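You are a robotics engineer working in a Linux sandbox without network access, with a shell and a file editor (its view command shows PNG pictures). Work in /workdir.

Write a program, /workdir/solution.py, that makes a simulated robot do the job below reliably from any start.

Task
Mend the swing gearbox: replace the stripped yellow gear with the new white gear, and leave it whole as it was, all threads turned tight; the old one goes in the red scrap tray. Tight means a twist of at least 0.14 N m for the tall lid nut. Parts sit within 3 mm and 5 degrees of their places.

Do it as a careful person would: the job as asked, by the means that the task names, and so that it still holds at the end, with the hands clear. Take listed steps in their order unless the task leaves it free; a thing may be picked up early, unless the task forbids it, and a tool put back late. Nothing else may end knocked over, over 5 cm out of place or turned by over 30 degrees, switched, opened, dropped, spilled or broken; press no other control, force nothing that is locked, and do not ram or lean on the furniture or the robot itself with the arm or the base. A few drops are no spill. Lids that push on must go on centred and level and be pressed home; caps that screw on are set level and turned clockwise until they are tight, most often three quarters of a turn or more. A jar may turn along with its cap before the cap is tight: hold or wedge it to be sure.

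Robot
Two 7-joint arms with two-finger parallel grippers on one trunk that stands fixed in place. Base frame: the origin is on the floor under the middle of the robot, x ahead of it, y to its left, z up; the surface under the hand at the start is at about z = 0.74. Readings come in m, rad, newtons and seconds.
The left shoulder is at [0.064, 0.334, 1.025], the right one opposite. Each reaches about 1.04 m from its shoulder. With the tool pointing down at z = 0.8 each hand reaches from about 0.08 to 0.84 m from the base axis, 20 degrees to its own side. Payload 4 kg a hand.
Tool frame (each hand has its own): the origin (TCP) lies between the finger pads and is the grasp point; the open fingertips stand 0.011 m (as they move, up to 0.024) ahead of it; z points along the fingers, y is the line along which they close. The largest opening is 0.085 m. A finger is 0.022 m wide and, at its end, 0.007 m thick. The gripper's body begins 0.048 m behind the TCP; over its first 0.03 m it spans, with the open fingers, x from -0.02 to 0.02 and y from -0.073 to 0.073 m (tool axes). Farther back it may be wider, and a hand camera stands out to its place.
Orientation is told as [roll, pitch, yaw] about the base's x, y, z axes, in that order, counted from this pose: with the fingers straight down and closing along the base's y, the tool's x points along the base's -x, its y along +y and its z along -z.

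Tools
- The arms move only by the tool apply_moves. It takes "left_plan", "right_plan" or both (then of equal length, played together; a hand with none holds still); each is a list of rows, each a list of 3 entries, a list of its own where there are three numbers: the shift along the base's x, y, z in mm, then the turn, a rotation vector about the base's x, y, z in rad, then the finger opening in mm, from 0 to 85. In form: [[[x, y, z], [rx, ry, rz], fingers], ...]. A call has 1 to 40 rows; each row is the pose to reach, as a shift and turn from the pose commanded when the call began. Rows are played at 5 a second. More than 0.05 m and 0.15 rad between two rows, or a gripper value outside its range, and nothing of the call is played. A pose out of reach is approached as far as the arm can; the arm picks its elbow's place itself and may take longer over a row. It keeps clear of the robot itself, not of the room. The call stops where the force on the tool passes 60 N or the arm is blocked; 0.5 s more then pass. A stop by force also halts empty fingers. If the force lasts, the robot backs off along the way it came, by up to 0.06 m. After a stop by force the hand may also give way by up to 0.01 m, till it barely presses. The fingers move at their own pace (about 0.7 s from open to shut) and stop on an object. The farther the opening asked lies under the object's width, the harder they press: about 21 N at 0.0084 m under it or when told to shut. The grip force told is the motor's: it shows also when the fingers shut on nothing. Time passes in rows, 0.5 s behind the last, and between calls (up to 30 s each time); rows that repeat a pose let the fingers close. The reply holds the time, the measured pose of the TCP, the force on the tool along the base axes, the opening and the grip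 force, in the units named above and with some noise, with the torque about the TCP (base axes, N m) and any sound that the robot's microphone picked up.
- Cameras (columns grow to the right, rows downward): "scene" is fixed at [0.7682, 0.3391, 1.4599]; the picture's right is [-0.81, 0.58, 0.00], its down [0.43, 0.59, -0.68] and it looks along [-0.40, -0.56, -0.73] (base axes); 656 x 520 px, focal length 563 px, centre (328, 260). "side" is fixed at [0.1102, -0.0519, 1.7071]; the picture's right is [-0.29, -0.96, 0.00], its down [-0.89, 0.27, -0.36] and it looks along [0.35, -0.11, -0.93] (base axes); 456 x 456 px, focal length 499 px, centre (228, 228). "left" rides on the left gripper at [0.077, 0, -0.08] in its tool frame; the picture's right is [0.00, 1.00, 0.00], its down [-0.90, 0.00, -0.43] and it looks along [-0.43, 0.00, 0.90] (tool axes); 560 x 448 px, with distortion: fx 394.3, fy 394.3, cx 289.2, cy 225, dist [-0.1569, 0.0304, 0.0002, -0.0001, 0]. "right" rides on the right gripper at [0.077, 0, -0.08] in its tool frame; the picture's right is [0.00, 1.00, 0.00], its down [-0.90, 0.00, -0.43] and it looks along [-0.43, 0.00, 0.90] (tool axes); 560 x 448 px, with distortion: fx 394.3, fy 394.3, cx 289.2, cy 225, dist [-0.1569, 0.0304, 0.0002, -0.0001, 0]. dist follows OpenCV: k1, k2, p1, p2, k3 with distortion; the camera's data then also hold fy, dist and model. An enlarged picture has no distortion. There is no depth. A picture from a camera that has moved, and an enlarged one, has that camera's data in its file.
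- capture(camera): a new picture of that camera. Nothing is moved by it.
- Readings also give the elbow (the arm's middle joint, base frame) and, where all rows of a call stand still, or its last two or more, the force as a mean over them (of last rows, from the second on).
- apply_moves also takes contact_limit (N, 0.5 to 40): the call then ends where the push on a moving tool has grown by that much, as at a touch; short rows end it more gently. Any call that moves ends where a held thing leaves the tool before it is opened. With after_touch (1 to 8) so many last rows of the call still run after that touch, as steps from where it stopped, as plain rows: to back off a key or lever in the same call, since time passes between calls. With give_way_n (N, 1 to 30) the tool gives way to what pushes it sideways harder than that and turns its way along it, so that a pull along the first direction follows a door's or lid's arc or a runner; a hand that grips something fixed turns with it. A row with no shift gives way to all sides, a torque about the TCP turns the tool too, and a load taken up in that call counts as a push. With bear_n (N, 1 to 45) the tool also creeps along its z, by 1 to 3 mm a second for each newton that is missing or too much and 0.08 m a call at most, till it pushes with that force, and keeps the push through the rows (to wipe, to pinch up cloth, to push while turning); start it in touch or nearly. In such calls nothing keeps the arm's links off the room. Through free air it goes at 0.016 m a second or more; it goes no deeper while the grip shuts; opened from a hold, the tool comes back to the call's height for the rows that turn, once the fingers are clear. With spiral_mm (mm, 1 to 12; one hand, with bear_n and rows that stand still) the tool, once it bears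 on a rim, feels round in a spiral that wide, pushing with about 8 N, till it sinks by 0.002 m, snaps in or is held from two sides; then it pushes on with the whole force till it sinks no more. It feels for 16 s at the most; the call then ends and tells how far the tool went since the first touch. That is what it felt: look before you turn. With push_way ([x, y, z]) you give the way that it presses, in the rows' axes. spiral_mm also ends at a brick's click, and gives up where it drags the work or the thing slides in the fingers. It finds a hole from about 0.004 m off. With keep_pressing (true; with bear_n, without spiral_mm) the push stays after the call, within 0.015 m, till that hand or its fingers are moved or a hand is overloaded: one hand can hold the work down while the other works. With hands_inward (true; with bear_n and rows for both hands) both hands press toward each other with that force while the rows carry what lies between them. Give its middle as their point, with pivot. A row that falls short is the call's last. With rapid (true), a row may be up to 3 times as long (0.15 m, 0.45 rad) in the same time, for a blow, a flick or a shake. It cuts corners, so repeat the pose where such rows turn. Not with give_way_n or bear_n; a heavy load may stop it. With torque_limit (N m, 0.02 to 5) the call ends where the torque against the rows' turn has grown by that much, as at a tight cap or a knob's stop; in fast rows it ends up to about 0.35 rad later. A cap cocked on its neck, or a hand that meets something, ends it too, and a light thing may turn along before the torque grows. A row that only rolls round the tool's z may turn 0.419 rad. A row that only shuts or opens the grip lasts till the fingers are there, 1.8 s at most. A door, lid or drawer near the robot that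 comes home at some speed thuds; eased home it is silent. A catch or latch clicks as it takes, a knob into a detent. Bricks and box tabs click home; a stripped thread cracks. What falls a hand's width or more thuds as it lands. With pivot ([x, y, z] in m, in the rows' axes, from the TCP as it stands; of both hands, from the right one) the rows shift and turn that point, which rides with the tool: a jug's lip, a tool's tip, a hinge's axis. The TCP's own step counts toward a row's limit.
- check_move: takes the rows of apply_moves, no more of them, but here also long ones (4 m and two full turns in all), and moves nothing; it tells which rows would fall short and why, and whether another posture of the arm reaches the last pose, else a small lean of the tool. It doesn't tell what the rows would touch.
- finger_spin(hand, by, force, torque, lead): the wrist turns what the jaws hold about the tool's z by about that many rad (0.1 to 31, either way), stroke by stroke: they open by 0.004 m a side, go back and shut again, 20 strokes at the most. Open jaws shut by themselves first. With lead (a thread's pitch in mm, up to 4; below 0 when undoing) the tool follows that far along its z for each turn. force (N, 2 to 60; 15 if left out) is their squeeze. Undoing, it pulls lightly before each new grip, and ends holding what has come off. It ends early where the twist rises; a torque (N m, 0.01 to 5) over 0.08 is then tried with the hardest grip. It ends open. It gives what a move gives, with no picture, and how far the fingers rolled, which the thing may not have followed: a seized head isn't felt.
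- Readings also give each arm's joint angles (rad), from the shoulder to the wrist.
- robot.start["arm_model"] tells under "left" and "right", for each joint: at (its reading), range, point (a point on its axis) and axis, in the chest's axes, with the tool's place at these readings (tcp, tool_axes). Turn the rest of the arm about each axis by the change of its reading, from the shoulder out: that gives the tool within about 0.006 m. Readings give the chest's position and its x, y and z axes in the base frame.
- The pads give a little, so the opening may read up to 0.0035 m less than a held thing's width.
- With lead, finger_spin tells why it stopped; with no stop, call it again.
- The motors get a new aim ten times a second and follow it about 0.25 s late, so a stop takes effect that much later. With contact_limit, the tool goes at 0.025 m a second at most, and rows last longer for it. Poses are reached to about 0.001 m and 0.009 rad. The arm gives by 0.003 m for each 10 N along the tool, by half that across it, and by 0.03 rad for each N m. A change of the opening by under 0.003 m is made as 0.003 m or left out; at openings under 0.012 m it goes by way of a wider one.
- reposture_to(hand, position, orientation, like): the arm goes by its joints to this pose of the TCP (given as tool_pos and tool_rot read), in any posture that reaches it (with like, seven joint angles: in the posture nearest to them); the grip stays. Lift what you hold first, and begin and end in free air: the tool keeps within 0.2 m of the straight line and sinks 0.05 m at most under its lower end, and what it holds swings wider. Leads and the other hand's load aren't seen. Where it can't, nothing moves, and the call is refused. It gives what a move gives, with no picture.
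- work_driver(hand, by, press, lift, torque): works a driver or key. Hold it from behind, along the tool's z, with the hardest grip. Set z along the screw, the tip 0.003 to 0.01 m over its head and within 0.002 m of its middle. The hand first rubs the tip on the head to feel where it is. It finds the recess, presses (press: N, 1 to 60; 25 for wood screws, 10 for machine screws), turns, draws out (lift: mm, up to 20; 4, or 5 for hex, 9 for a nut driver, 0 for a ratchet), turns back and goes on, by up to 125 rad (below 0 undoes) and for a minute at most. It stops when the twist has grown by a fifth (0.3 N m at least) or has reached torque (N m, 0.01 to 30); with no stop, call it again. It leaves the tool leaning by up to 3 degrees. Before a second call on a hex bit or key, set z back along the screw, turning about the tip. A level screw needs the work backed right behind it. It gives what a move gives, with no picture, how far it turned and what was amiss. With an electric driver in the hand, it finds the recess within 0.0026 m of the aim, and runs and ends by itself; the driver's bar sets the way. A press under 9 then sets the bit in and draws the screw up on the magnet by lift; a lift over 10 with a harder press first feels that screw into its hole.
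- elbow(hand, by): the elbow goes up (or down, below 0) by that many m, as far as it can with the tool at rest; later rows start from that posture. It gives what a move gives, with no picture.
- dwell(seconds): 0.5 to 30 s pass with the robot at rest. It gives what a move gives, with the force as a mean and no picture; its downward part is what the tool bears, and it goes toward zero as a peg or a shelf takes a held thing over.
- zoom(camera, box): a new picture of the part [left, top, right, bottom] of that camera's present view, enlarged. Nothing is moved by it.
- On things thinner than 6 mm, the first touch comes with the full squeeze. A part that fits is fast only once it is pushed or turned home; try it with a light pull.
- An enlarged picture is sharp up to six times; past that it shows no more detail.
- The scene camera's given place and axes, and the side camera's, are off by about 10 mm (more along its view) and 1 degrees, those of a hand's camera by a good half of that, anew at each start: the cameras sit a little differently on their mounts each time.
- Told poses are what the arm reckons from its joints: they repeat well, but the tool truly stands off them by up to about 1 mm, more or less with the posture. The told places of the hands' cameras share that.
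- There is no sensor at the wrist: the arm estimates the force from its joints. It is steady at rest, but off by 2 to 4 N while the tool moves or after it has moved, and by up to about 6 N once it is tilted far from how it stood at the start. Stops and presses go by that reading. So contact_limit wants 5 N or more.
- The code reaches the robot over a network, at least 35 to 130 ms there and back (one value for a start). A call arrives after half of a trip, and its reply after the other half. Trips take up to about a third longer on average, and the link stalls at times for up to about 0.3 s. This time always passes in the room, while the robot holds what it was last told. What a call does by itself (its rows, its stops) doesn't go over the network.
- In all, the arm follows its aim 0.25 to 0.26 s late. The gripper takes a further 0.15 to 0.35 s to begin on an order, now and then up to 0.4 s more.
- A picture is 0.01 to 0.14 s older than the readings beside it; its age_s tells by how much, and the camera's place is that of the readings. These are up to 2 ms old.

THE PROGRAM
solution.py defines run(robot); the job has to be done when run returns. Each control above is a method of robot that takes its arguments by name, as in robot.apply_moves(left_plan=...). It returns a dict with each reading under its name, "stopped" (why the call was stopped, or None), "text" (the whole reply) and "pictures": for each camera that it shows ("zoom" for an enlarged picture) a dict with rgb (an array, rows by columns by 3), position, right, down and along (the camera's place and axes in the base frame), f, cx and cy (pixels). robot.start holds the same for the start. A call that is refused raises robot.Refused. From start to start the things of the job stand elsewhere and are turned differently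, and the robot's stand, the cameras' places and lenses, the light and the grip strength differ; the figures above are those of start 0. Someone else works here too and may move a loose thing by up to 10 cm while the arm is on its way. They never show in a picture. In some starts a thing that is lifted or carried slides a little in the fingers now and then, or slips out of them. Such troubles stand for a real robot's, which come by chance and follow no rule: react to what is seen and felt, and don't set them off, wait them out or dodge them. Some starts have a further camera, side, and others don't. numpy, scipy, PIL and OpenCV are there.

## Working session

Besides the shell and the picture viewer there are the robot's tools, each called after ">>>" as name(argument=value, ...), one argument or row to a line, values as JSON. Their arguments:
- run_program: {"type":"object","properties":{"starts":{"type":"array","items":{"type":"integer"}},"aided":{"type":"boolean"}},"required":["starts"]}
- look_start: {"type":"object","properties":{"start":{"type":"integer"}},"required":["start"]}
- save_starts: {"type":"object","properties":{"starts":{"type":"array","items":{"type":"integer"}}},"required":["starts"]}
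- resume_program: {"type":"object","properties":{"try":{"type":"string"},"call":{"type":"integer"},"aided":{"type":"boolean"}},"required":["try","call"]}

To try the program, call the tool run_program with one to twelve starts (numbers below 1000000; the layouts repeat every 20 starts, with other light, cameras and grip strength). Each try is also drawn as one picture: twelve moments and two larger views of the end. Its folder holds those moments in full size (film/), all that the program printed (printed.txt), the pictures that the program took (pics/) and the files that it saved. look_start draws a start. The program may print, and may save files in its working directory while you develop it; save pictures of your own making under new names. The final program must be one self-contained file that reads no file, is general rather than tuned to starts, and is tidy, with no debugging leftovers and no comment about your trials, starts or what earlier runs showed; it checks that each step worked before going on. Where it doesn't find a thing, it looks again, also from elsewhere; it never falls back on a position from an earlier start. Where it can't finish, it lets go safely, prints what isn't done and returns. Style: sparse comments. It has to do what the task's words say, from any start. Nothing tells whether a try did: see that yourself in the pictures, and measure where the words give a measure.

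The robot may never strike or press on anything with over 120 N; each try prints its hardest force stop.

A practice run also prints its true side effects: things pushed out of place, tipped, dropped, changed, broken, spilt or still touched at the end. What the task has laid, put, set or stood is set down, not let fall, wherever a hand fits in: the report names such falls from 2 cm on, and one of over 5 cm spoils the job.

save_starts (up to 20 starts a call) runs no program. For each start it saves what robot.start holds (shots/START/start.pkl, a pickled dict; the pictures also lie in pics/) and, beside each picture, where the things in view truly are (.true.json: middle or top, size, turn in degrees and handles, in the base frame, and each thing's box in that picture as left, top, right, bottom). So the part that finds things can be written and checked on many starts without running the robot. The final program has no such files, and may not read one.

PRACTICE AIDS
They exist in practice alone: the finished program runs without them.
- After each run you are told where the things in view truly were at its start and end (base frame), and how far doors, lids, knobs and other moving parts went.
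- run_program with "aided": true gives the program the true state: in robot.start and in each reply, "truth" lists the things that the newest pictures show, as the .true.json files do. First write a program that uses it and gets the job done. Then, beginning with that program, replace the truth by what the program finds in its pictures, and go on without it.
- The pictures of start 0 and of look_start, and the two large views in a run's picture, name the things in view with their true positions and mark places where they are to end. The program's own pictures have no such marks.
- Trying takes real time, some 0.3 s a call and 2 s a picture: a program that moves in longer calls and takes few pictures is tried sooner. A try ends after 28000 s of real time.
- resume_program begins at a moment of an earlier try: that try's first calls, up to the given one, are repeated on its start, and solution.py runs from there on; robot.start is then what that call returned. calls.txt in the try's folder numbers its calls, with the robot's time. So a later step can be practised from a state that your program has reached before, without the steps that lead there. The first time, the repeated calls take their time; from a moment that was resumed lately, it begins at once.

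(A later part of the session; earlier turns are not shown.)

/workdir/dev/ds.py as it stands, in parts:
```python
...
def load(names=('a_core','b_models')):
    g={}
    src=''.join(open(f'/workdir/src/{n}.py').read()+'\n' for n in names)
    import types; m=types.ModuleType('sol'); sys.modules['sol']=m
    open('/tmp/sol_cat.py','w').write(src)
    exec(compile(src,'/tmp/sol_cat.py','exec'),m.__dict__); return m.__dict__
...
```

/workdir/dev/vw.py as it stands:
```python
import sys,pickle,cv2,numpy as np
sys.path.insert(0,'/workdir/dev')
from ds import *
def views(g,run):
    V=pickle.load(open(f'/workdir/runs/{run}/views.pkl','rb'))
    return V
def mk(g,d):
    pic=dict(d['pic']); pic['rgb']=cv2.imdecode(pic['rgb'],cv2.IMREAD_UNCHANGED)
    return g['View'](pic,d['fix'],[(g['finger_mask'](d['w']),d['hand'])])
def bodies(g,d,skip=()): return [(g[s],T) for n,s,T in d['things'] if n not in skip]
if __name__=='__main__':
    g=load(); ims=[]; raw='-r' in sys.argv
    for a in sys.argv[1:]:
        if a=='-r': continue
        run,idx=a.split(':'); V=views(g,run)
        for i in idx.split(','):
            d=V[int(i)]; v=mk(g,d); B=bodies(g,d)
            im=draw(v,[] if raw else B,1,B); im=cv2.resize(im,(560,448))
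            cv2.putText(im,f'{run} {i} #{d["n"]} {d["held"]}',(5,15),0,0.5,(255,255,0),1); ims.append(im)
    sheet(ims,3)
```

```bash
cd /workdir; grep -n "choose_grasp spring\|lay_down\|HARNESS\|TRUE.*spring\|seek" runs/036_start14/log.txt | cut -c1-220 | tail -50; cat dev/drops.py | head -40
```

```text
825: 764.7 #407   -> lay_down spring None [295.77 -70.37 739.81] r[-0.002, -0.005, -0.076]
826: 764.7 #407 seek spring
845: 778.5 #422   -> seek spring None [297.77 -66.16 737.42] r[0.321, -0.209, -0.005]
847: 778.5 #423   -> choose_grasp spring hand [296.04 -68.04 763.87] r[0.02, 0.0, -2.103] w14 o28 proper False clr 0.6
858: 796.1 #430         TRUE clutch spring (0.294, -0.071, 0.746) -117.0 179
860: 797.7 #431         TRUE clutch spring (0.294, -0.071, 0.759) -117.0 179
864: 797.7 #431 lay_down spring
865: 803.4 #433         TRUE clutch spring (0.294, -0.069, 0.887) 117.0 161
867: 808.8 #434         TRUE clutch spring (0.295, -0.068, 0.775) 117.0 161
869: 810.2 #435         TRUE clutch spring (0.295, -0.068, 0.762) 117.0 161
871: 812.6 #436         TRUE clutch spring (0.295, -0.068, 0.75) 117.0 161
873: 814.0 #437         TRUE clutch spring (0.293, -0.065, 0.746) 118.0 180
876: 815.8 #438   -> lay_down spring None [296.44 -70.06 739.74] r[0.025, -0.011, -2.191]
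877: 815.8 #438 seek spring
895: 830.0 #452   -> seek spring None [294.9  -60.29 737.76] r[0.404, -0.01, -0.002]
897: 830.0 #453   -> choose_grasp spring hand [294.61 -67.93 764.16] r[-0.01, 0.0, 1.567] w14 o28 proper False clr 1.1
908: 850.2 #460         TRUE clutch spring (0.294, -0.065, 0.746) 114.0 179
910: 851.6 #461         TRUE clutch spring (0.293, -0.065, 0.76) 114.0 179
914: 851.6 #461 lay_down spring
915: 851.6 #462         TRUE clutch spring (0.294, -0.065, 0.76) 114.0 179
916: 854.2 #463         TRUE clutch spring (0.295, -0.072, 0.886) 112.0 157
918: 859.6 #464         TRUE clutch spring (0.295, -0.072, 0.774) 112.0 157
920: 861.2 #465         TRUE clutch spring (0.295, -0.071, 0.761) 112.0 157
922: 863.7 #466         TRUE clutch spring (0.295, -0.071, 0.749) 112.0 158
926: 866.9 #468   -> lay_down spring None [295.67 -70.06 738.9 ] r[0.004, 0.004, -0.068]
927: 866.9 #468 seek spring
949: 885.1 #486   -> seek spring None [298.03 -70.12 737.36] r[0.329, -0.198, -0.002]
951: 885.1 #487   -> choose_grasp spring hand [296.61 -72.2  763.81] r[0.007, 0.0, -2.097] w14 o28 proper False clr 0.8
953: 897.3 #489         TRUE clutch spring (0.294, 0.014, 0.746) 99.0 180
960: 897.3 #491 seek spring
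978: 914.4 #505   -> seek spring None [294.33  14.91 738.61] r[0.0, 0.0, 0.0]
979: 914.4 #506   -> choose_grasp spring hand [294.33  14.9  763.61] r[0.0, -0.0, 1.571] w14 o28 proper True clr 0.7
991: 930.8 #514         TRUE clutch spring (0.293, 0.014, 0.76) 99.0 180
996: 933.1 #516         TRUE clutch spring (0.425, -0.009, 0.883) 102.0 180
998: 938.2 #517         TRUE clutch spring (0.425, -0.009, 0.781) 102.0 180
1016: 939.9 #520         TRUE clutch spring (0.424, -0.009, 0.777) 102.0 180
1018: 942.5 #521         TRUE clutch spring (0.424, -0.008, 0.759) 102.0 180
1021: 943.9 #522         TRUE clutch spring (0.424, -0.008, 0.758) 105.0 180
1166:1011.1 #566   -> choose_grasp spring hand [424.72  -8.32 776.44] r[-0.0, -0.0, 1.615] w14 o25 proper True clr 1.1
1180:1024.1 #573         TRUE clutch spring (0.424, -0.009, 0.758) 117.0 180
1184:1025.9 #574         TRUE clutch spring (0.424, -0.008, 0.779) 115.0 179
1189:1025.9 #575         TRUE clutch spring (0.424, -0.009, 0.779) 115.0 179
1190:1028.1 #576         TRUE clutch spring (0.39, -0.151, 0.881) 112.0 179
1192:1029.5 #577         TRUE clutch spring (0.39, -0.151, 0.869) 112.0 179
1209:1031.5 #580         TRUE clutch spring (0.39, -0.15, 0.867) 112.0 180
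1211:1037.3 #581         TRUE clutch spring (0.39, -0.15, 0.819) 112.0 180
1214:1038.8 #582         TRUE clutch spring (0.39, -0.15, 0.818) 112.0 180
1248:1057.4 #596 HARNESS left the tool lid [ 391.31 -157.71  905.51]
1253:1061.8 #599 seek lid
1273:1069.8 #608   -> seek lid None [ 390.27 -150.18  797.65] r[0.001, -0.001, 0.002]
import sys,glob,re; sys.path.insert(0,'/workdir/dev')
from vw import *
KEY={'new white gear':'new','stripped yellow gear':'old','gearbox lid':'lid','tall lid nut':'nut','blue swing knob':'knob','clutch spring':'spring'}
def cases(g):
    """yields run, kind, centre, tilt, wide views, zoom views, fixed things, other centres"""
    for f in sorted(glob.glob('/workdir/runs/026_*/index.pkl')):
        run=f.split('/')[-2]; V=views(g,run); I=pickle.load(open(f,'rb'))
        wide=[mk(g,V[i]) for t,k,i in I if k=='survey']
        fixed=[(g[s],T) for n,s,T in V[-1]['things'] if n in('gearbox','board','tray')]
        Z={}
        for t,k,i in I:
            if k=='zoom': Z.setdefault((t['name'],tuple(t['centre']),t['tilt']),[]).append(i)
        for (name,c,tilt),idx in Z.items():
            yield run[9:],KEY[name],np.array(c)*1000,tilt,wide,[mk(g,V[i]) for i in idx],fixed,[(KEY[k[0]],np.array(k[1])*1000) for k in Z if k[1]!=c]
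    for run,n0,kind,pt,tilt in (('027_start49',207,'spring',(381,-107,754),90),('027_start50',247,'spring',(365,-156,754),0),('027_start55',108,'nut',(378,27,760),81)):
        V=views(g,run); W=[d for d in V if d['n']>=n0]; c=np.array(pt,float)
        vs=[mk(g,d) for d in W[:40]]
        yield run[9:],kind,c,tilt,[v for v in vs if v.focal<450][:8],[v for v in vs if v.focal>450 and v.inside(v.project(c[None]))[0]][:3],bodies(g,W[0]),[]
```

```bash
cd /workdir; sed -n 1356,1442p runs/036_start12/log.txt | cut -c1-330 | grep -v "fit " | head -60
```

```text
1332.4 #777   -> choose_grasp spring hand [ 297.59 -121.3   766.26] r[-0.0, -0.15, -1.552] w14 o28 proper False clr 0.8
1336.7 #778      apply_ 13  [ 297.4 -115.4  899.1] [0.0, -0.145, -1.55] F [ 1.6 -1.6 -0.4] Tz -0.27 w40.0 g0 ey-0.19 sw224 q7 0.96
1341.5 #779      apply_ 21 {'contact_limit': 10} [ 297.  -116.   800.7] [-0.002, -0.147, -1.552] F [ 1.1 -2.6  1. ] Tz -0.09 w40.0 g0 ey-0.12 sw232 q7 1.07
1341.5 #780       look 406 pose-aim [-0.44 -0.4   0.03] [2. 2. 1.]
1341.5 #781   -> track room True [ 391.32 -149.68  740.54] r[0.0, 0.0, 0.0]
1341.5 #781   -> sight spring True local [-93.24  13.76   6.49] r[-1.565, 0.0, 0.039]
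1341.5 #781 grip spring
1343.3 #782      apply_ 2  [ 297.2 -117.   800.8] [-0.002, -0.129, -1.532] F [ 0.2 -1.8  1.2] Tz -0.11 w27.9 g0 ey-0.13 sw229 q7 1.11
1345.6 #783      apply_ 9 {'contact_limit': 7} [ 297.2 -121.1  766.4] [-0.004, -0.129, -1.532] F [ 1.2 -0.4  1.4] Tz -0.14 w27.9 g0 ey-0.11 sw226 q7 1.16
1347.2 #784         TRUE clutch spring (0.297, -0.13, 0.747) -178.0 89
1347.2 #784      apply_ 2  [ 297.2 -121.   766.6] [-0.004, -0.129, -1.532] F [ 1.1 -0.4  2.2] Tz -0.14 w12.8 g27 ey-0.11 sw226 q7 1.16
1348.5 #785         TRUE clutch spring (0.297, -0.131, 0.761) -178.0 89
1348.5 #785      apply_ 4 {'contact_limit': 14} [ 297.6 -121.4  780.8] [-0.004, -0.129, -1.532] F [ 0.9 -2.1  0.2] Tz -0.25 w12.8 g27 ey-0.12 sw229 q7 1.15
1348.5 #785   -> grip spring True [ 298.49 -136.32  761.23] r[-1.565, 0.0, 0.039]
1348.5 #785   -> take spring None [ 298.49 -136.32  761.23] r[-1.565, 0.0, 0.039]
1348.5 #785 lay_down spring
1348.5 #786     CHECK right hand would fall short: row 37 (row 37: the arm would meet the robot's body; short by 0.008 m and 0.0 rad; another posture of the arm reaches the last pose)
1348.5 #787     CHECK right hand would fall short: row 25 (row 25: the arm would meet the robot's body; short by 0.001 m and 0.105 rad; another posture of the arm reaches the last pose)
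1348.5 #788         TRUE clutch spring (0.297, -0.131, 0.76) -178.0 89
1348.5 #788     CHECK right hand would fall short: row 25 (row 25: the arm would meet the robot's body; short by 0.001 m and 0.105 rad; another posture of the arm reaches the last pose)
1348.5 #789     CHECK right hand would fall short: row 24 (row 24: the arm would meet the robot's body; short by 0.001 m and 0.07 rad; another posture of the arm reaches the last pose)
1348.5 #790     CHECK right hand would fall short: row 16, 17, 18, 19, 20, 21, 24 (row 16: joint 4 at its end (1 is at the shoulder); short by 0.003 m and 0.105 rad; another posture of the arm reaches the last pose)
1348.5 #791     CHECK right hand would fall short: row 15, 16, 17, 18, 19, 20, 21, 22, 23, 24, 25, 27, 30 (row 15: joint 4 at its end (1 is at the shoulder); short by 0.001 m and 0.087 rad; another posture of the arm reaches the last pose)
1348.5 #792         TRUE clutch spring (0.297, -0.131, 0.761) -178.0 89
1348.5 #792     CHECK right hand would fall short: row 17, 18 (row 17: joint 4 at its end (1 is at the shoulder); short by 0.003 m and 0.052 rad; another posture of the arm reaches the last pose)
1348.5 #793     CHECK right hand would fall short: row 16, 17, 18, 28, 29, 30 (row 16: joint 4 at its end (1 is at the shoulder); short by 0.001 m and 0.052 rad; another posture of the arm reaches the last pose)
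1348.5 #794     CHECK right hand would fall short: row 15, 16, 17, 18, 19, 20, 21, 22, 23, 24, 25, 26, 27, 28, 29, 30 (row 15: joint 4 at its end (1 is at the shoulder); short by 0.004 m and 0.105 rad; another posture of the arm reaches the last pose)
1348.5 #795     CHECK right hand would fall short: row 15, 16, 17, 18, 19, 20, 21, 22, 23, 24, 25, 27, 28, 29, 30 (row 15: joint 4 at its end (1 is at the shoulder); short by 0.003 m and 0.105 rad; another posture of the arm reaches the last pose)
1348.5 #796     CHECK right hand would fall short: row 14, 15, 16, 17, 18, 19, 20, 21, 22, 23, 24, 25, 26, 27, 28, 29, 30 (row 14: joint 4 at its end (1 is at the shoulder); short by 0.002 m and 0.07 rad; another posture of the arm reaches the last pose)
1348.5 #797     CHECK right hand would fall short: row 15, 16, 17, 18, 19, 20, 21, 24, 26, 27, 28, 29, 30 (row 15: joint 4 at its end (1 is at the shoulder); short by 0.002 m and 0.052 rad; another posture of the arm reaches the last pose)
1348.5 #798     CHECK right hand would fall short: row 15, 16, 17, 18, 19, 20, 21, 22, 23, 24, 25, 26, 27, 28, 29, 30 (row 15: joint 4 at its end (1 is at the shoulder); short by 0.005 m and 0.14 rad; another posture of the arm reaches the last pose)
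1348.5 #799     CHECK right hand would fall short: row 14, 15, 16, 17, 18, 19, 20, 21, 22, 23, 24, 25, 26, 27 (row 14: joint 4 at its end (1 is at the shoulder); short by 0.001 m and 0.105 rad; another posture of the arm reaches the last pose)
1348.5 #800     CHECK right hand would fall short: row 16, 17, 18, 19, 20, 25 (row 16: joint 4 at its end (1 is at the shoulder); short by 0.003 m and 0.052 rad; another posture of the arm reaches the last pose)
1348.5 #801     CHECK right hand would fall short: row 16, 17, 18, 19, 25, 26, 27, 28, 29, 30 (row 16: joint 4 at its end (1 is at the shoulder); short by 0.002 m and 0.105 rad; another posture of the arm reaches the last pose)
1348.5 #802     CHECK right hand would fall short: row 24 (row 24: the arm would meet the robot's body; short by 0.001 m and 0.052 rad; another posture of the arm reaches the last pose)
1348.5 #803     CHECK right hand would fall short: row 24 (row 24: the arm would meet the robot's body; short by 0.002 m and 0.105 rad; another posture of the arm reaches the last pose)
1348.5 #804     CHECK right hand would fall short: row 23 (row 23: the arm would meet the robot's body; short by 0.002 m and 0.105 rad; another posture of the arm reaches the last pose)
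1348.5 #805     CHECK right hand would fall short: row 14, 15, 16, 17, 18, 19, 20, 21, 22, 23, 24, 25, 26, 27, 28, 29, 30 (row 14: joint 4 at its end (1 is at the shoulder); short by 0.003 m and 0.087 rad; another posture of the arm reaches the last pose)
1348.5 #806     CHECK right hand would fall short: row 14, 15, 16, 17, 18, 19, 20, 21, 22, 23, 24, 25, 26, 27 (row 14: joint 4 at its end (1 is at the shoulder); short by 0.003 m and 0.14 rad; another posture of the arm reaches the last pose)
1348.5 #807     CHECK right hand would fall short: row 23, 25, 27, 28, 29, 30 (row 23: the arm would meet the robot's body; short by 0.002 m and 0.105 rad; another posture of the arm reaches the last pose)
1348.5 #808     CHECK right hand would fall short: row 15, 16, 17, 18, 19, 20, 21, 22, 23, 24, 25, 26, 27, 28, 29, 30 (row 15: joint 4 at its end (1 is at the shoulder); short by 0.005 m and 0.14 rad; another posture of the arm reaches the last pose)
1348.5 #809     CHECK right hand would fall short: row 23, 25, 26, 27, 28, 29, 30 (row 23: the arm would meet the robot's body; short by 0.001 m and 0.07 rad; another posture of the arm reaches the last pose)
1348.5 #810     CHECK right hand would fall short: row 15, 16, 17, 18, 19, 20, 21, 22, 26, 27, 28, 29, 30 (row 15: joint 4 at its end (1 is at the shoulder); short by 0.003 m and 0.105 rad; another posture of the arm reaches the last pose)
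1348.5 #811     CHECK right hand would fall short: row 13, 14, 15, 16, 17, 18, 19, 20, 21, 22, 23, 24, 25, 26, 27 (row 13: joint 4 at its end (1 is at the shoulder); short by 0.001 m and 0.07 rad; another posture of the arm reaches the last pose)
1348.5 #812     CHECK right hand would fall short: row 22, 26 (row 22: the arm would meet the robot's body; short by 0.001 m and 0.052 rad; another posture of the arm reaches the last pose)
1348.5 #813     CHECK right hand would fall short: row 14, 15, 16, 17, 18, 19, 20, 21, 22, 23, 24, 25, 26, 27 (row 14: joint 4 at its end (1 is at the shoulder); short by 0.003 m and 0.105 rad; no clear posture reaches the last pose from here; it does with the tool turned by [0.122, -0.017, 0.227] rad about the base axes
1348.5 #814     CHECK right hand would fall short: row 16, 17, 18, 19, 24, 25, 26, 27, 28, 29, 30 (row 16: joint 4 at its end (1 is at the shoulder); short by 0.004 m and 0.105 rad; another posture of the arm reaches the last pose)
1348.5 #815     CHECK right hand would fall short: row 13, 14, 15, 16, 17, 18, 19, 20, 21, 22, 23, 24, 25, 26, 27 (row 13: joint 4 at its end (1 is at the shoulder); short by 0.003 m and 0.087 rad; another posture of the arm reaches the last pose)
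1348.5 #816     CHECK right hand would fall short: row 13, 14, 15, 16, 17, 18, 19, 20, 21, 22, 23, 24, 25, 26, 27 (row 13: joint 4 at its end (1 is at the shoulder); short by 0.002 m and 0.07 rad; another posture of the arm reaches the last pose)
1348.5 #816 lay_down spring
1348.5 #817     CHECK right hand would fall short: row 37 (row 37: the arm would meet the robot's body; short by 0.008 m and 0.0 rad; another posture of the arm reaches the last pose)
1348.5 #818     CHECK right hand would fall short: row 25 (row 25: the arm would meet the robot's body; short by 0.001 m and 0.105 rad; another posture of the arm reaches the last pose)
1348.5 #819     CHECK right hand would fall short: row 25 (row 25: the arm would meet the robot's body; short by 0.001 m and 0.105 rad; another posture of the arm reaches the last pose)
1348.5 #820     CHECK right hand would fall short: row 24 (row 24: the arm would meet the robot's body; short by 0.001 m and 0.07 rad; another posture of the arm reaches the last pose)
1348.5 #821     CHECK right hand would fall short: row 16, 17, 18, 19, 20, 21, 24 (row 16: joint 4 at its end (1 is at the shoulder); short by 0.003 m and 0.105 rad; another posture of the arm reaches the last pose)
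1348.5 #822     CHECK right hand would fall short: row 15, 16, 17, 18, 19, 20, 21, 22, 23, 24, 25, 27, 30 (row 15: joint 4 at its end (1 is at the shoulder); short by 0.001 m and 0.087 rad; another posture of the arm reaches the last pose)
1348.5 #823     CHECK right hand would fall short: row 17, 18 (row 17: joint 4 at its end (1 is at the shoulder); short by 0.003 m and 0.052 rad; another posture of the arm reaches the last pose)
1348.5 #824     CHECK right hand would fall short: row 16, 17, 18, 28, 29, 30 (row 16: joint 4 at its end (1 is at the shoulder); short by 0.001 m and 0.052 rad; another posture of the arm reaches the last pose)
1348.5 #825     CHECK right hand would fall short: row 15, 16, 17, 18, 19, 20, 21, 22, 23, 24, 25, 26, 27, 28, 29, 30 (row 15: joint 4 at its end (1 is at the shoulder); short by 0.004 m and 0.105 rad; another posture of the arm reaches the last pose)
1348.5 #826     CHECK right hand would fall short: row 15, 16, 17, 18, 19, 20, 21, 22, 23, 24, 25, 27, 28, 29, 30 (row 15: joint 4 at its end (1 is at the shoulder); short by 0.003 m and 0.105 rad; another posture of the arm reaches the last pose)
```

```bash
cd /workdir; grep -h "lay_down" -A6 runs/036_start{11,13,14,16,0,7}/log.txt runs/03[345]_*/log.txt | grep "apply_\|CHECK" | cut -c1-200 | head -70; python3 -c "
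import pickle
s=pickle.load(open('/workdir/shots/1/start.pkl','rb'))
import pprint; pprint.pprint(s['arm_model']['right'],width=200)"
```

```text
 668.0 #265      apply_ 10  [ 296.6 -144.9  903.5] [-0.002, -0.098, 1.501] F [ 1.   0.7 -0.5] Tz 0.02 w14.1 g30 ey-0.27 sw43 q7 -1.96
 673.3 #266      apply_ 23 {'contact_limit': 10} [ 296.1 -145.1  793.7] [-0.002, -0.098, 1.501] F [0.7 0.8 0.6] Tz 0.03 w14.1 g31 ey-0.19 sw50 q7 -1.47
 682.6 #271      apply_ 9  [ 295.9 -143.  1057.5] [-0.003, 0.349, 1.571] F [-0.7 -0.1 -0.7] Tz 0.09 w28.1 g0 ey-0.24 sw60 q7 -2.34
 687.5 #275      apply_ 7  [ 296.8 -112.   901.6] [0.0, 0.45, 1.574] F [-1.4 -1.2 -0.9] Tz 0.04 w28.1 g0 ey-0.11 sw111 q7 -2.35
  79.7 #50      apply_ 9  [ 275.5 -150.1  908. ] [-0.002, 0.002, 1.501] F [-1.   1.8 -0.3] Tz 0.16 w14.4 g18 ey-0.24 sw78 q7 -2.02
  84.9 #51      apply_ 23 {'contact_limit': 10} [ 275.8 -150.   798.9] [-0.002, 0.002, 1.499] F [-1.1 -0.4  1.3] Tz 0.28 w14.4 g18 ey-0.14 sw102 q7 -1.56
  86.2 #52      apply_ 4 {'contact_limit': 7} [ 275.4 -150.1  786. ] [-0.002, 0.002, 1.499] F [0.1 0.6 1.4] Tz 0.29 w14.4 g18 ey-0.13 sw100 q7 -1.48
  94.1 #56      apply_ 9  [ 274.3 -144.4 1056.2] [0.0, 0.349, 1.569] F [-1.2 -1.   0.4] Tz 0.13 w28.8 g0 ey-0.23 sw88 q7 -2.29
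  96.9 #59      apply_ 7  [ 275.5 -114.9  904.6] [-0.003, 0.45, 1.573] F [-0.4  0.1  0.6] Tz 0.18 w28.8 g0 ey-0.09 sw153 q7 -2.22
 307.4 #162      apply_ 11  [ 373.7 -304.3  899.3] [0.0, 0.004, 1.499] F [ 0.3 -0.3  0.3] Tz 0.12 w19.2 g19 ey-0.26 sw78 q7 -1.41
 312.5 #163      apply_ 23 {'contact_limit': 10} [ 374.1 -304.   789.8] [0.0, 0.002, 1.499] F [-1.3 -0.8  1.2] Tz 0.14 w19.2 g19 ey-0.23 sw90 q7 -1.07
 321.8 #168      apply_ 9  [ 374.6 -285.2 1056.5] [0.0, 0.353, 1.566] F [-1.7 -1.1 -1.2] Tz 0.15 w33.9 g0 ey-0.28 sw53 q7 -1.97
 326.0 #172      apply_ 7  [ 375.3 -254.2  903.4] [0.002, 0.45, 1.574] F [-2.1 -0.2  2.1] Tz 0.2 w33.9 g0 ey-0.15 sw116 q7 -2.04
 356.0 #191      apply_ 17  [270.7 -57.9 915.4] [-0.011, 1.101, 1.995] F [-1.  -0.1  1. ] Tz 0.27 w19.2 g19 ey0.00 sw109 q7 -2.53
 361.2 #192      apply_ 23 {'contact_limit': 10} [270.9 -57.5 806.5] [-0.009, 1.101, 1.995] F [-1.8 -0.3  1.1] Tz 0.46 w19.2 g19 ey0.05 sw115 q7 -2.61
 372.4 #197      apply_ 13  [ 276.5  -64.7 1056.6] [-0.004, 0.353, 1.569] F [-0.6  0.8  0.9] Tz -0.09 w34.6 g0 ey-0.20 sw52 q7 -2.50
 783.7 #428      apply_ 11  [ 295.5 -150.5  901.7] [0.0, 0.0, 1.498] F [-0.8 -0.1  1.3] Tz 0.21 w12.8 g20 ey-0.20 sw107 q7 -1.85
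 788.8 #429      apply_ 23 {'contact_limit': 10} [ 296.1 -150.3  792.1] [0.0, 0.002, 1.498] F [-0.3 -0.3  0.4] Tz 0.25 w12.8 g20 ey-0.12 sw119 q7 -1.44
 790.2 #430      apply_ 4 {'contact_limit': 7} [ 295.4 -150.4  778.8] [0.0, 0.002, 1.498] F [ 0.2 -0.2  1.3] Tz 0.18 w12.8 g20 ey-0.12 sw113 q7 -1.38
 798.5 #434      apply_ 9  [ 295.4 -144.4 1056.7] [-0.002, 0.352, 1.567] F [-1.2  0.6  0.2] Tz 0.07 w28.5 g0 ey-0.20 sw119 q7 -2.15
 837.4 #461      apply_ 4 {'contact_limit': 10} [ 295.3 -151.   791. ] [-0.002, 0.002, 1.5] F [-0.4  0.3  0.2] Tz 0.05 w13.1 g20 ey-0.13 sw114 q7 -1.45
 838.7 #462      apply_ 4 {'contact_limit': 7} [ 295.8 -150.3  777.5] [-0.002, 0.002, 1.497] F [ 0.4 -0.6  1.3] Tz 0.18 w13.1 g20 ey-0.12 sw111 q7 -1.39
 846.6 #466      apply_ 9  [ 296.  -145.1 1056.2] [-0.004, 0.345, 1.569] F [-0.9 -0.4  0.5] Tz -0.02 w28.5 g0 ey-0.21 sw110 q7 -2.18
 885.5 #493      apply_ 5  [ 295.5 -154.7  899.5] [-0.002, -0.003, 1.501] F [ 0.7 -0.2 -0.5] Tz 0.11 w13.1 g20 ey-0.21 sw98 q7 -1.86
 890.7 #494      apply_ 23 {'contact_limit': 10} [ 295.7 -154.7  790.1] [-0.002, -0.003, 1.501] F [-0.6  0.7  1.2] Tz 0.22 w13.1 g20 ey-0.13 sw109 q7 -1.43
 892.0 #495      apply_ 4 {'contact_limit': 7} [ 295.7 -154.4  776.9] [-0.002, -0.003, 1.503] F [0.  0.7 0.7] Tz 0.29 w13.1 g20 ey-0.13 sw104 q7 -1.38
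 899.9 #499      apply_ 9  [ 295.6 -144.8 1056.6] [0.0, 0.351, 1.573] F [-0.4 -0.4  0.2] Tz -0.11 w28.5 g0 ey-0.21 sw105 q7 -2.19
 939.4 #526      apply_ 13  [ 296.6 -135.1  900.9] [-0.007, 1.047, 1.491] F [-0.4 -0.6  0.6] Tz 0.1 w12.8 g20 ey0.04 sw197 q7 -2.21
 944.8 #527      apply_ 24 {'contact_limit': 10} [ 296.6 -134.7  787.1] [0.002, 1.051, 1.501] F [-0.4 -1.3  2.1] Tz 0.16 w12.8 g20 ey0.07 sw195 q7 -2.28
 946.1 #528      apply_ 4 {'contact_limit': 7} [ 296.2 -134.6  773.9] [0.004, 1.052, 1.501] F [-0.7 -1.2  1.4] Tz 0.36 w12.8 g20 ey0.08 sw196 q7 -2.28
 954.4 #532      apply_ 11  [ 295.7 -144.6 1056.7] [-0.002, 0.346, 1.571] F [ 0.7 -1.3  1.4] Tz 0.0 w28.5 g0 ey-0.21 sw108 q7 -2.18
  82.9 #50      apply_ 10  [ 275.1 -150.8  907.6] [0.0, 0.0, 1.501] F [-1.2 -0.1 -1.9] Tz 0.1 w14.8 g25 ey-0.24 sw81 q7 -2.00
  88.3 #51      apply_ 24 {'contact_limit': 10} [ 276.  -150.4  797.3] [0.002, 0.001, 1.501] F [ 0.  -1.  -0.7] Tz 0.1 w14.8 g25 ey-0.14 sw109 q7 -1.51
  89.9 #52      apply_ 4 {'contact_limit': 7} [ 275.7 -150.5  784.6] [0.002, 0.0, 1.501] F [-1.3 -3.5 -1.1] Tz 0.08 w14.8 g25 ey-0.13 sw104 q7 -1.45
  97.8 #56      apply_ 9  [ 275.7 -144.6 1056.4] [0.0, 0.344, 1.567] F [ 0.1  0.2 -0.4] Tz 0.0 w28.9 g0 ey-0.23 sw92 q7 -2.28
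 100.8 #59      apply_ 7  [ 275.4 -112.7  902.4] [0.0, 0.449, 1.569] F [-1.2 -1.6 -0.1] Tz 0.18 w28.9 g0 ey-0.08 sw161 q7 -2.19
 752.6 #402      apply_ 11  [294.9 -76.  900.3] [-0.003, 0.0, 1.498] F [ 2.1 -2.1  1.5] Tz -0.09 w12.7 g22 ey-0.11 sw182 q7 -1.75
 758.0 #403      apply_ 24 {'contact_limit': 10} [295.2 -76.3 788.9] [-0.003, 0.002, 1.498] F [-1.3 -0.9  0.1] Tz 0.19 w12.7 g22 ey-0.04 sw185 q7 -1.48
 759.4 #404      apply_ 4 {'contact_limit': 7} [294.8 -76.  776.5] [-0.003, 0.002, 1.498] F [ 1.8 -1.  -1. ] Tz 0.15 w12.7 g22 ey-0.04 sw183 q7 -1.45
 767.1 #408      apply_ 9  [ 296.   -65.1 1056.6] [-0.002, 0.351, 1.573] F [ 0.3 -0.9  0.6] Tz 0.12 w20.3 g0 ey-0.09 sw184 q7 -2.00
 770.9 #412      apply_ 5  [295.2 -34.3 901.1] [0.003, 0.452, 1.569] F [ 0.8 -3.2 -0.5] Tz 0.07 w20.3 g0 ey-0.03 sw175 q7 -2.16
 803.4 #433      apply_ 22  [298.6 -77.1 903.6] [-0.002, -0.352, 2.0] F [ 0.  -0.3 -0.8] Tz 0.02 w14.1 g23 ey-0.22 sw95 q7 -1.01
 808.8 #434      apply_ 24 {'contact_limit': 10} [299.2 -76.4 790.7] [0.0, -0.351, 2.002] F [ 0.3 -1.8 -0.2] Tz 0.16 w14.1 g24 ey-0.15 sw110 q7 -0.53
 810.2 #435      apply_ 4 {'contact_limit': 7} [299.4 -76.4 778. ] [0.0, -0.352, 2.002] F [ 0.7 -1.5 -0.4] Tz 0.11 w14.1 g24 ey-0.14 sw109 q7 -0.47
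 819.2 #439      apply_ 13  [ 296.4  -64.7 1056.3] [-0.002, 0.349, 1.569] F [ 1.1 -0.4 -1.8] Tz 0.07 w27.9 g0 ey-0.13 sw142 q7 -2.16
 823.2 #443      apply_ 7  [294.6 -28.  901.2] [-0.002, 0.452, 1.566] F [-1.2 -1.8  0.6] Tz 0.19 w27.9 g0 ey-0.03 sw176 q7 -2.17
 854.2 #463      apply_ 8  [296.7 -66.8 903.6] [0.001, 0.404, 1.499] F [0.1 0.3 1.3] Tz 0.07 w13.1 g23 ey-0.05 sw175 q7 -2.14
 859.6 #464      apply_ 24 {'contact_limit': 10} [296.6 -66.8 791.3] [0.002, 0.4, 1.499] F [ 0.1 -1.2  0. ] Tz 0.09 w13.1 g23 ey0.00 sw184 q7 -2.09
 869.3 #469      apply_ 9  [ 295.2  -64.7 1056.8] [-0.004, 0.351, 1.571] F [ 0.9 -2.1  0.9] Tz 0.03 w28.3 g0 ey-0.13 sw144 q7 -2.15
  80.2 #50      apply_ 10  [ 275.2 -148.8  907.8] [0.0, -0.005, 1.502] F [-0.6 -1.9  0.4] Tz 0.01 w14.8 g27 ey-0.23 sw94 q7 -1.94
  85.5 #51      apply_ 24 {'contact_limit': 10} [ 275.1 -149.4  798.1] [0.0, -0.005, 1.501] F [ 0.2 -1.8  0.2] Tz 0.07 w14.8 g27 ey-0.13 sw116 q7 -1.46
  86.9 #52      apply_ 4 {'contact_limit': 7} [ 275.3 -149.1  785.2] [0.0, -0.003, 1.502] F [ 0.4 -1.9  1. ] Tz 0.26 w14.8 g26 ey-0.12 sw111 q7 -1.40
  95.5 #56      apply_ 9  [ 275.3 -143.8 1056. ] [-0.005, 0.349, 1.569] F [ 0.3 -2.8 -1.9] Tz -0.07 w28.9 g0 ey-0.21 sw115 q7 -2.21
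  98.3 #59      apply_ 7  [ 274.6 -112.8  904.9] [0.003, 0.45, 1.571] F [ 0.3 -1.9  0.3] Tz -0.08 w28.9 g0 ey-0.07 sw180 q7 -2.12
 123.4 #75      apply_ 8  [ 274.  -150.4  907.8] [-0.002, -0.003, 1.504] F [-1.3  0.8  0.8] Tz -0.04 w14.8 g33 ey-0.28 sw32 q7 -2.22
 128.7 #76      apply_ 23 {'contact_limit': 10} [ 274.2 -150.3  798.3] [0.0, 0.0, 1.504] F [-1.3 -0.8  0.6] Tz 0.02 w14.8 g33 ey-0.19 sw44 q7 -1.94
 130.2 #77      apply_ 4 {'contact_limit': 7} [ 274.8 -150.1  785.1] [0.0, 0.0, 1.504] F [-0.5 -0.3  0.8] Tz 0.05 w14.8 g32 ey-0.18 sw42 q7 -1.92
 138.4 #81      apply_ 9  [ 274.4 -144.3 1056.9] [0.003, 0.347, 1.573] F [-1.5 -0.9 -1.2] Tz 0.04 w28.9 g0 ey-0.27 sw33 q7 -2.46
 141.6 #84      apply_ 7  [ 273.6 -114.2  904.4] [-0.004, 0.448, 1.567] F [ 0.2 -2.1  0.2] Tz -0.01 w28.9 g0 ey-0.15 sw65 q7 -2.55
  82.3 #53      apply_ 13  [ 274.4 -148.7  911.9] [0.002, -0.003, 1.501] F [ 1.1 -0.8  2.3] Tz -0.03 w14.7 g30 ey-0.29 sw24 q7 -2.26
  87.6 #54      apply_ 24 {'contact_limit': 10} [ 275.2 -148.7  799.3] [0.001, 0.0, 1.501] F [1.1 2.3 1.2] Tz 0.26 w14.7 g30 ey-0.20 sw33 q7 -2.06
  97.0 #59      apply_ 9  [ 274.6 -143.5 1056.9] [0.002, 0.347, 1.569] F [0.4 1.5 0.3] Tz 0.07 w28.8 g0 ey-0.27 sw26 q7 -2.49
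 100.0 #62      apply_ 7  [ 274.9 -112.6  905.9] [0.005, 0.452, 1.571] F [0.  2.  1.5] Tz 0.14 w28.8 g0 ey-0.16 sw44 q7 -2.61
  84.3 #54      apply_ 15  [ 274.8 -150.5  912.2] [0.0, -0.003, 1.499] F [ 0.3  1.1 -1.1] Tz 0.07 w14.3 g27 ey-0.29 sw20 q7 -2.28
  89.7 #55      apply_ 24 {'contact_limit': 10} [ 274.9 -150.5  798.1] [-0.002, -0.002, 1.503] F [ 0.  -0.8  0.7] Tz 0.26 w14.3 g26 ey-0.20 sw26 q7 -2.12
  91.0 #56      apply_ 4 {'contact_limit': 7} [ 274.6 -150.7  785.2] [-0.002, -0.002, 1.501] F [0.5 2.  0.7] Tz 0.17 w14.3 g27 ey-0.19 sw23 q7 -2.11
  99.3 #60      apply_ 9  [ 274.8 -144.5 1056.6] [0.004, 0.349, 1.567] F [ 0.9  0.7 -1. ] Tz 0.02 w29.1 g0 ey-0.28 sw23 q7 -2.50
 102.4 #63      apply_ 7  [ 274.6 -113.4  904. ] [-0.002, 0.45, 1.569] F [ 0.8  1.  -0.1] Tz 0.23 w29.1 g0 ey-0.16 sw34 q7 -2.65
 515.1 #223      apply_ 10  [ 455.1 -389.1  909.6] [-0.002, 0.3, 1.498] F [-0.9 -1.4 -0.2] Tz 0.05 w14.0 g28 ey-0.29 sw39 q7 -1.84
 520.3 #224      apply_ 23 {'contact_limit': 10} [ 454.6 -388.6  799.3] [0.0, 0.302, 1.498] F [ 0.  -2.   0.6] Tz 0.13 w14.0 g28 ey-0.27 sw51 q7 -1.94
{'at': [-1.7558, -0.52168, -1.04301, 1.97693, -0.44803, 1.45944, -2.31116],
 'axis': [[0.0, 0.0, 1.0], [0.9829, -0.184, 0.0], [-0.0917, -0.4898, -0.867], [0.6329, 0.6435, -0.4305], [-0.67, 0.7339, 0.112], [0.7385, 0.6743, -0.0001], [0.0007, -0.0006, 1.0]],
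 'point': [[0.06, -0.33, -0.1284], [0.0547, -0.329, 0.0], [0.0677, -0.2248, 0.1824], [0.0911, -0.1176, 0.3621], [0.2348, -0.2665, 0.336], [0.3059, -0.3441, 0.3241], [0.3059, -0.3439, 0.1566]],
 'range': [[-3.05433, 3.05433], [-2.19911, 2.19911], [-3.05433, 3.05433], [0.03491, 2.53073], [-3.05433, 3.05433], [-2.04204, 2.04204], [-3.05433, 3.05433]],
 'slides': [False, False, False, False, False, False, False],
 'tcp': [0.3058, -0.3438, 0.0146],
 'tool_axes': [[-1.0, 0.0004, 0.0007], [0.0004, 1.0, 0.0006], [-0.0007, 0.0006, -1.0]]}
```

```bash
cd /workdir; cat dev/ed.py; ls -la /tmp/*.pkl; cat dev/t20.py; cat dev/mkcases.py; for d in runs/035_*; do grep -o "sw-\?[0-9]*" $d/log.txt | cut -c3- | sort -n | sed -n '1p;$p' | tr '\n' ' '; grep -c repost $d/log.txt; done
```

```text
def sub(f,a,b,n=1):
    f='/workdir/'+f; s=open(f).read(); assert s.count(a)>=1,(f,a)
    if n==1: assert s.count(a)==1,(f,a,s.count(a))
    open(f,'w').write(s.replace(a,b))
def between(f,a,b,new):
    f='/workdir/'+f; s=open(f).read(); i=s.index(a); j=s.index(b,i) if b else len(s)
    open(f,'w').write(s[:i]+new+s[j:])
-rw-r--r-- 1 agent agent 101059071 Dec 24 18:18 /tmp/cases.pkl
-rw-r--r-- 1 agent agent      2160 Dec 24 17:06 /tmp/found_lid.pkl
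-rw-r--r-- 1 agent agent     10976 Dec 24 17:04 /tmp/found_nut.pkl
-rw-r--r-- 1 agent agent      8042 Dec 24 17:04 /tmp/found_spring.pkl
"""finder test: t20.py kinds|all [ids] ; prints only poor results unless ids are given"""
import sys,time,os; sys.path.insert(0,'/workdir/dev')
from vw import *
from multiprocessing import Pool
cv2.setNumThreads(1)
g=load(('a_core','b_models','c_find'))
P={'new':g['gear']('n',g['white']),'old':g['gear']('o',g['yellow']),'nut':g['nut'](),'knob':g['knob'](),'lid':g['lid'](),'spring':g['spring']()}
C=pickle.load(open('/tmp/cases.pkl','rb'))
kinds=sys.argv[1].split(','); ids=sys.argv[2].split(',') if len(sys.argv)>2 else None
C=[c for c in C if c['far'] and c['id']+c['kind'] not in ('6:5old','6:2nut','6:11nut') and (kinds==['all'] or c['kind'] in kinds) and (not ids or c['id'] in ids)]
def one(c):
    rng=np.random.default_rng(0); p=P[c['kind']]; t=time.time()
    others=[(g[s],T) for s,T in c['others']]
    box=[T for s,T in c['others'] if s=='GEARBOX'][0]
    others.append((g['ROOM'],g['pose'](box[:3,3])))
    far=[mk(g,d) for d in c['far']]; near=[mk(g,d) for d in c['near']]
    mid=lambda m: g['mapped'](m.pose,p.centre) if m.pose is not None else np.zeros(3)
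    tilt=lambda m: np.degrees(g['lean'](m.pose)) if m.pose is not None else -1
    m1=g['NO_MATCH']; pt=c['c']+np.r_[rng.normal(size=2)*2,0]
    if far:
        m1=g['find_part'](p,far[0].onto(c['c']+np.r_[rng.normal(size=2)*p.size/5,0],755.),far,others)
        if m1.pose is not None: pt=mid(m1)
    t1=time.time()
    m=g['find_part'](p,pt,near,others)
    if m1.pose is not None: m=g['best']([m,g['refit'](p,m1.pose,near,others,0.12)])
    err=np.linalg.norm(mid(m)-c['c']); dt=abs(tilt(m)-c['tilt'])
    if c['kind']=='spring': dt=min(dt,abs(180-tilt(m)-c['tilt']))
    good=err<4 and dt<12
    s='%s %s %s t%d z%.0f: far %.2f t%.0f %s | near %.2f t%.0f %s %.0f+%.0fs'%('ok ' if good else 'BAD',c['id'],c['kind'],c['tilt'],c['c'][2],m1.score,tilt(m1),(mid(m1)-c['c']).round().astype(int),m.score,tilt(m),(mid(m)-c['c']).round(1),t1-t,time.time()-t1)
    ims=[]
    if (not good or ids) and m.pose is not None:
        for v in near[:2]:
            im=cv2.resize(draw(v,[(p.outline(m.pose),m.pose)],2,others,280),(280,280)); cv2.putText(im,f'{c["id"]} t{c["tilt"]} {m.score:.2f}',(2,14),0,.5,(0,255,0),1); ims.append(im)
    return good,m1.score,m.score,s,ims,time.time()-t
with Pool(2) as pool: R=pool.map(one,C,1)
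for good,s1,s2,s,ims,t in R:
    if ids or not good or s2<0.42 or 0<s1<0.25: print(s)
print('good',sum(r[0] for r in R),'of',len(R),'sure',sum(r[0] and r[2]>0.42 for r in R),'wrong&sure',sum(not r[0] and r[2]>0.42 for r in R),'mean time %.1f'%np.mean([r[5] for r in R]))
ims=[i for r in R for i in r[4]]
if ims: sheet(ims[:24],6,1700)
"""collects test cases for the loose-part finder into /tmp/cases.pkl (plain data)"""
import sys,glob,re; sys.path.insert(0,'/workdir/dev')
from vw import *
g=load(('a_core','b_models','c_find'))
KEY={'new white gear':'new','stripped yellow gear':'old','gearbox lid':'lid','tall lid nut':'nut','blue swing knob':'knob','clutch spring':'spring'}
NAME={'new gear':'new','old gear':'old','lid':'lid','lid nut':'nut','knob':'knob','spring':'spring'}
C=[]
for f in sorted(glob.glob('/workdir/runs/026_*/index.pkl')):
    run=f.split('/')[-2]; V=views(g,run); I=pickle.load(open(f,'rb'))
    fixed=[(s,T) for n,s,T in V[-1]['things'] if n in('gearbox','board','tray')]
    Z={}
    for t,k,i in I:
        if k=='zoom': Z.setdefault((t['name'],tuple(t['centre']),t['tilt']),[]).append(i)
    for (name,c,tilt),idx in Z.items():
        z=[V[i] for i in idx]
        first,pair=(z[:1],z[1:]) if len(z)==3 else (z[:1],z[:2])
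        C.append(dict(id=run[2]+':'+run[9:],kind=KEY[name],c=np.array(c)*1000,tilt=tilt,far=first,near=pair,others=fixed))
for d in sorted(glob.glob('/workdir/runs/03[0-9]_*')+glob.glob('/workdir/runs/04*')):
    run=d.split('/')[-1]; L=open(d+'/log.txt').read().split('\n'); V=None; start=None; drop=False
    for l in L:
        if 'left the tool' in l: drop=True
        m=re.match(r'\s*[\d.]+ #(\d+) seek (.*)',l)
        if m: start=int(m.group(1)); kind=NAME[m.group(2).strip()]
        end=re.match(r'\s*[\d.]+ #(\d+)\s+-> seek',l)
        if start and (end or l is L[-1]):
            n1=int(end.group(1)) if end else 99999
            V=V or views(g,run); Z=[v for v in V if start<v['n']<=n1 and 'dist' not in v['pic']]
            tr=[t for v in Z for t in (v['truth'] or []) if KEY.get(t['name'])==kind and t.get('centre')]
            if tr and drop:
                known=[T[:3,3] for n,s,T in Z[0]['things'] if n=='lid nut']
                if kind=='nut': tr=[t for t in tr if all(np.hypot(*(np.array(t['centre'][:2])*1000-k[:2]))>6 for k in known)]
                if tr:
                    c=np.array(tr[-1]['centre'])*1000
                    ok=[v for v in Z if (lambda w: (np.abs(w.project(c[None])[0]-[280,224])<[170,140]).all())(mk(g,v))]
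                    dist=lambda v: np.linalg.norm(np.array(v['pic']['position'])*1000-c)
                    near=[v for v in ok if dist(v)<310]; far=[v for v in ok if dist(v)>=310]
                    if len(near)>=2: C.append(dict(id=run[1:3]+':'+run[9:]+'#%d'%start,kind=kind,c=c,tilt=tr[-1]['tilt'],far=far[:1],near=near[:3],others=[(s,T) for n,s,T in Z[0]['things']]))
            start=None; drop=False
pickle.dump(C,open('/tmp/cases.pkl','wb'))
from collections import Counter
print(len(C),Counter(c['kind'] for c in C))
for c in C:
    if c['id'][0]!='6': print(c['id'],c['kind'],c['c'],c['tilt'],len(c['far']),len(c['near']))
56 357 1
37 378 1
-154 294 2
22 291 1
-4 142 2
-123 311 3
33 442 1
29 181 1
42 299 1
51 412 1
18 371 1
52 249 1
```

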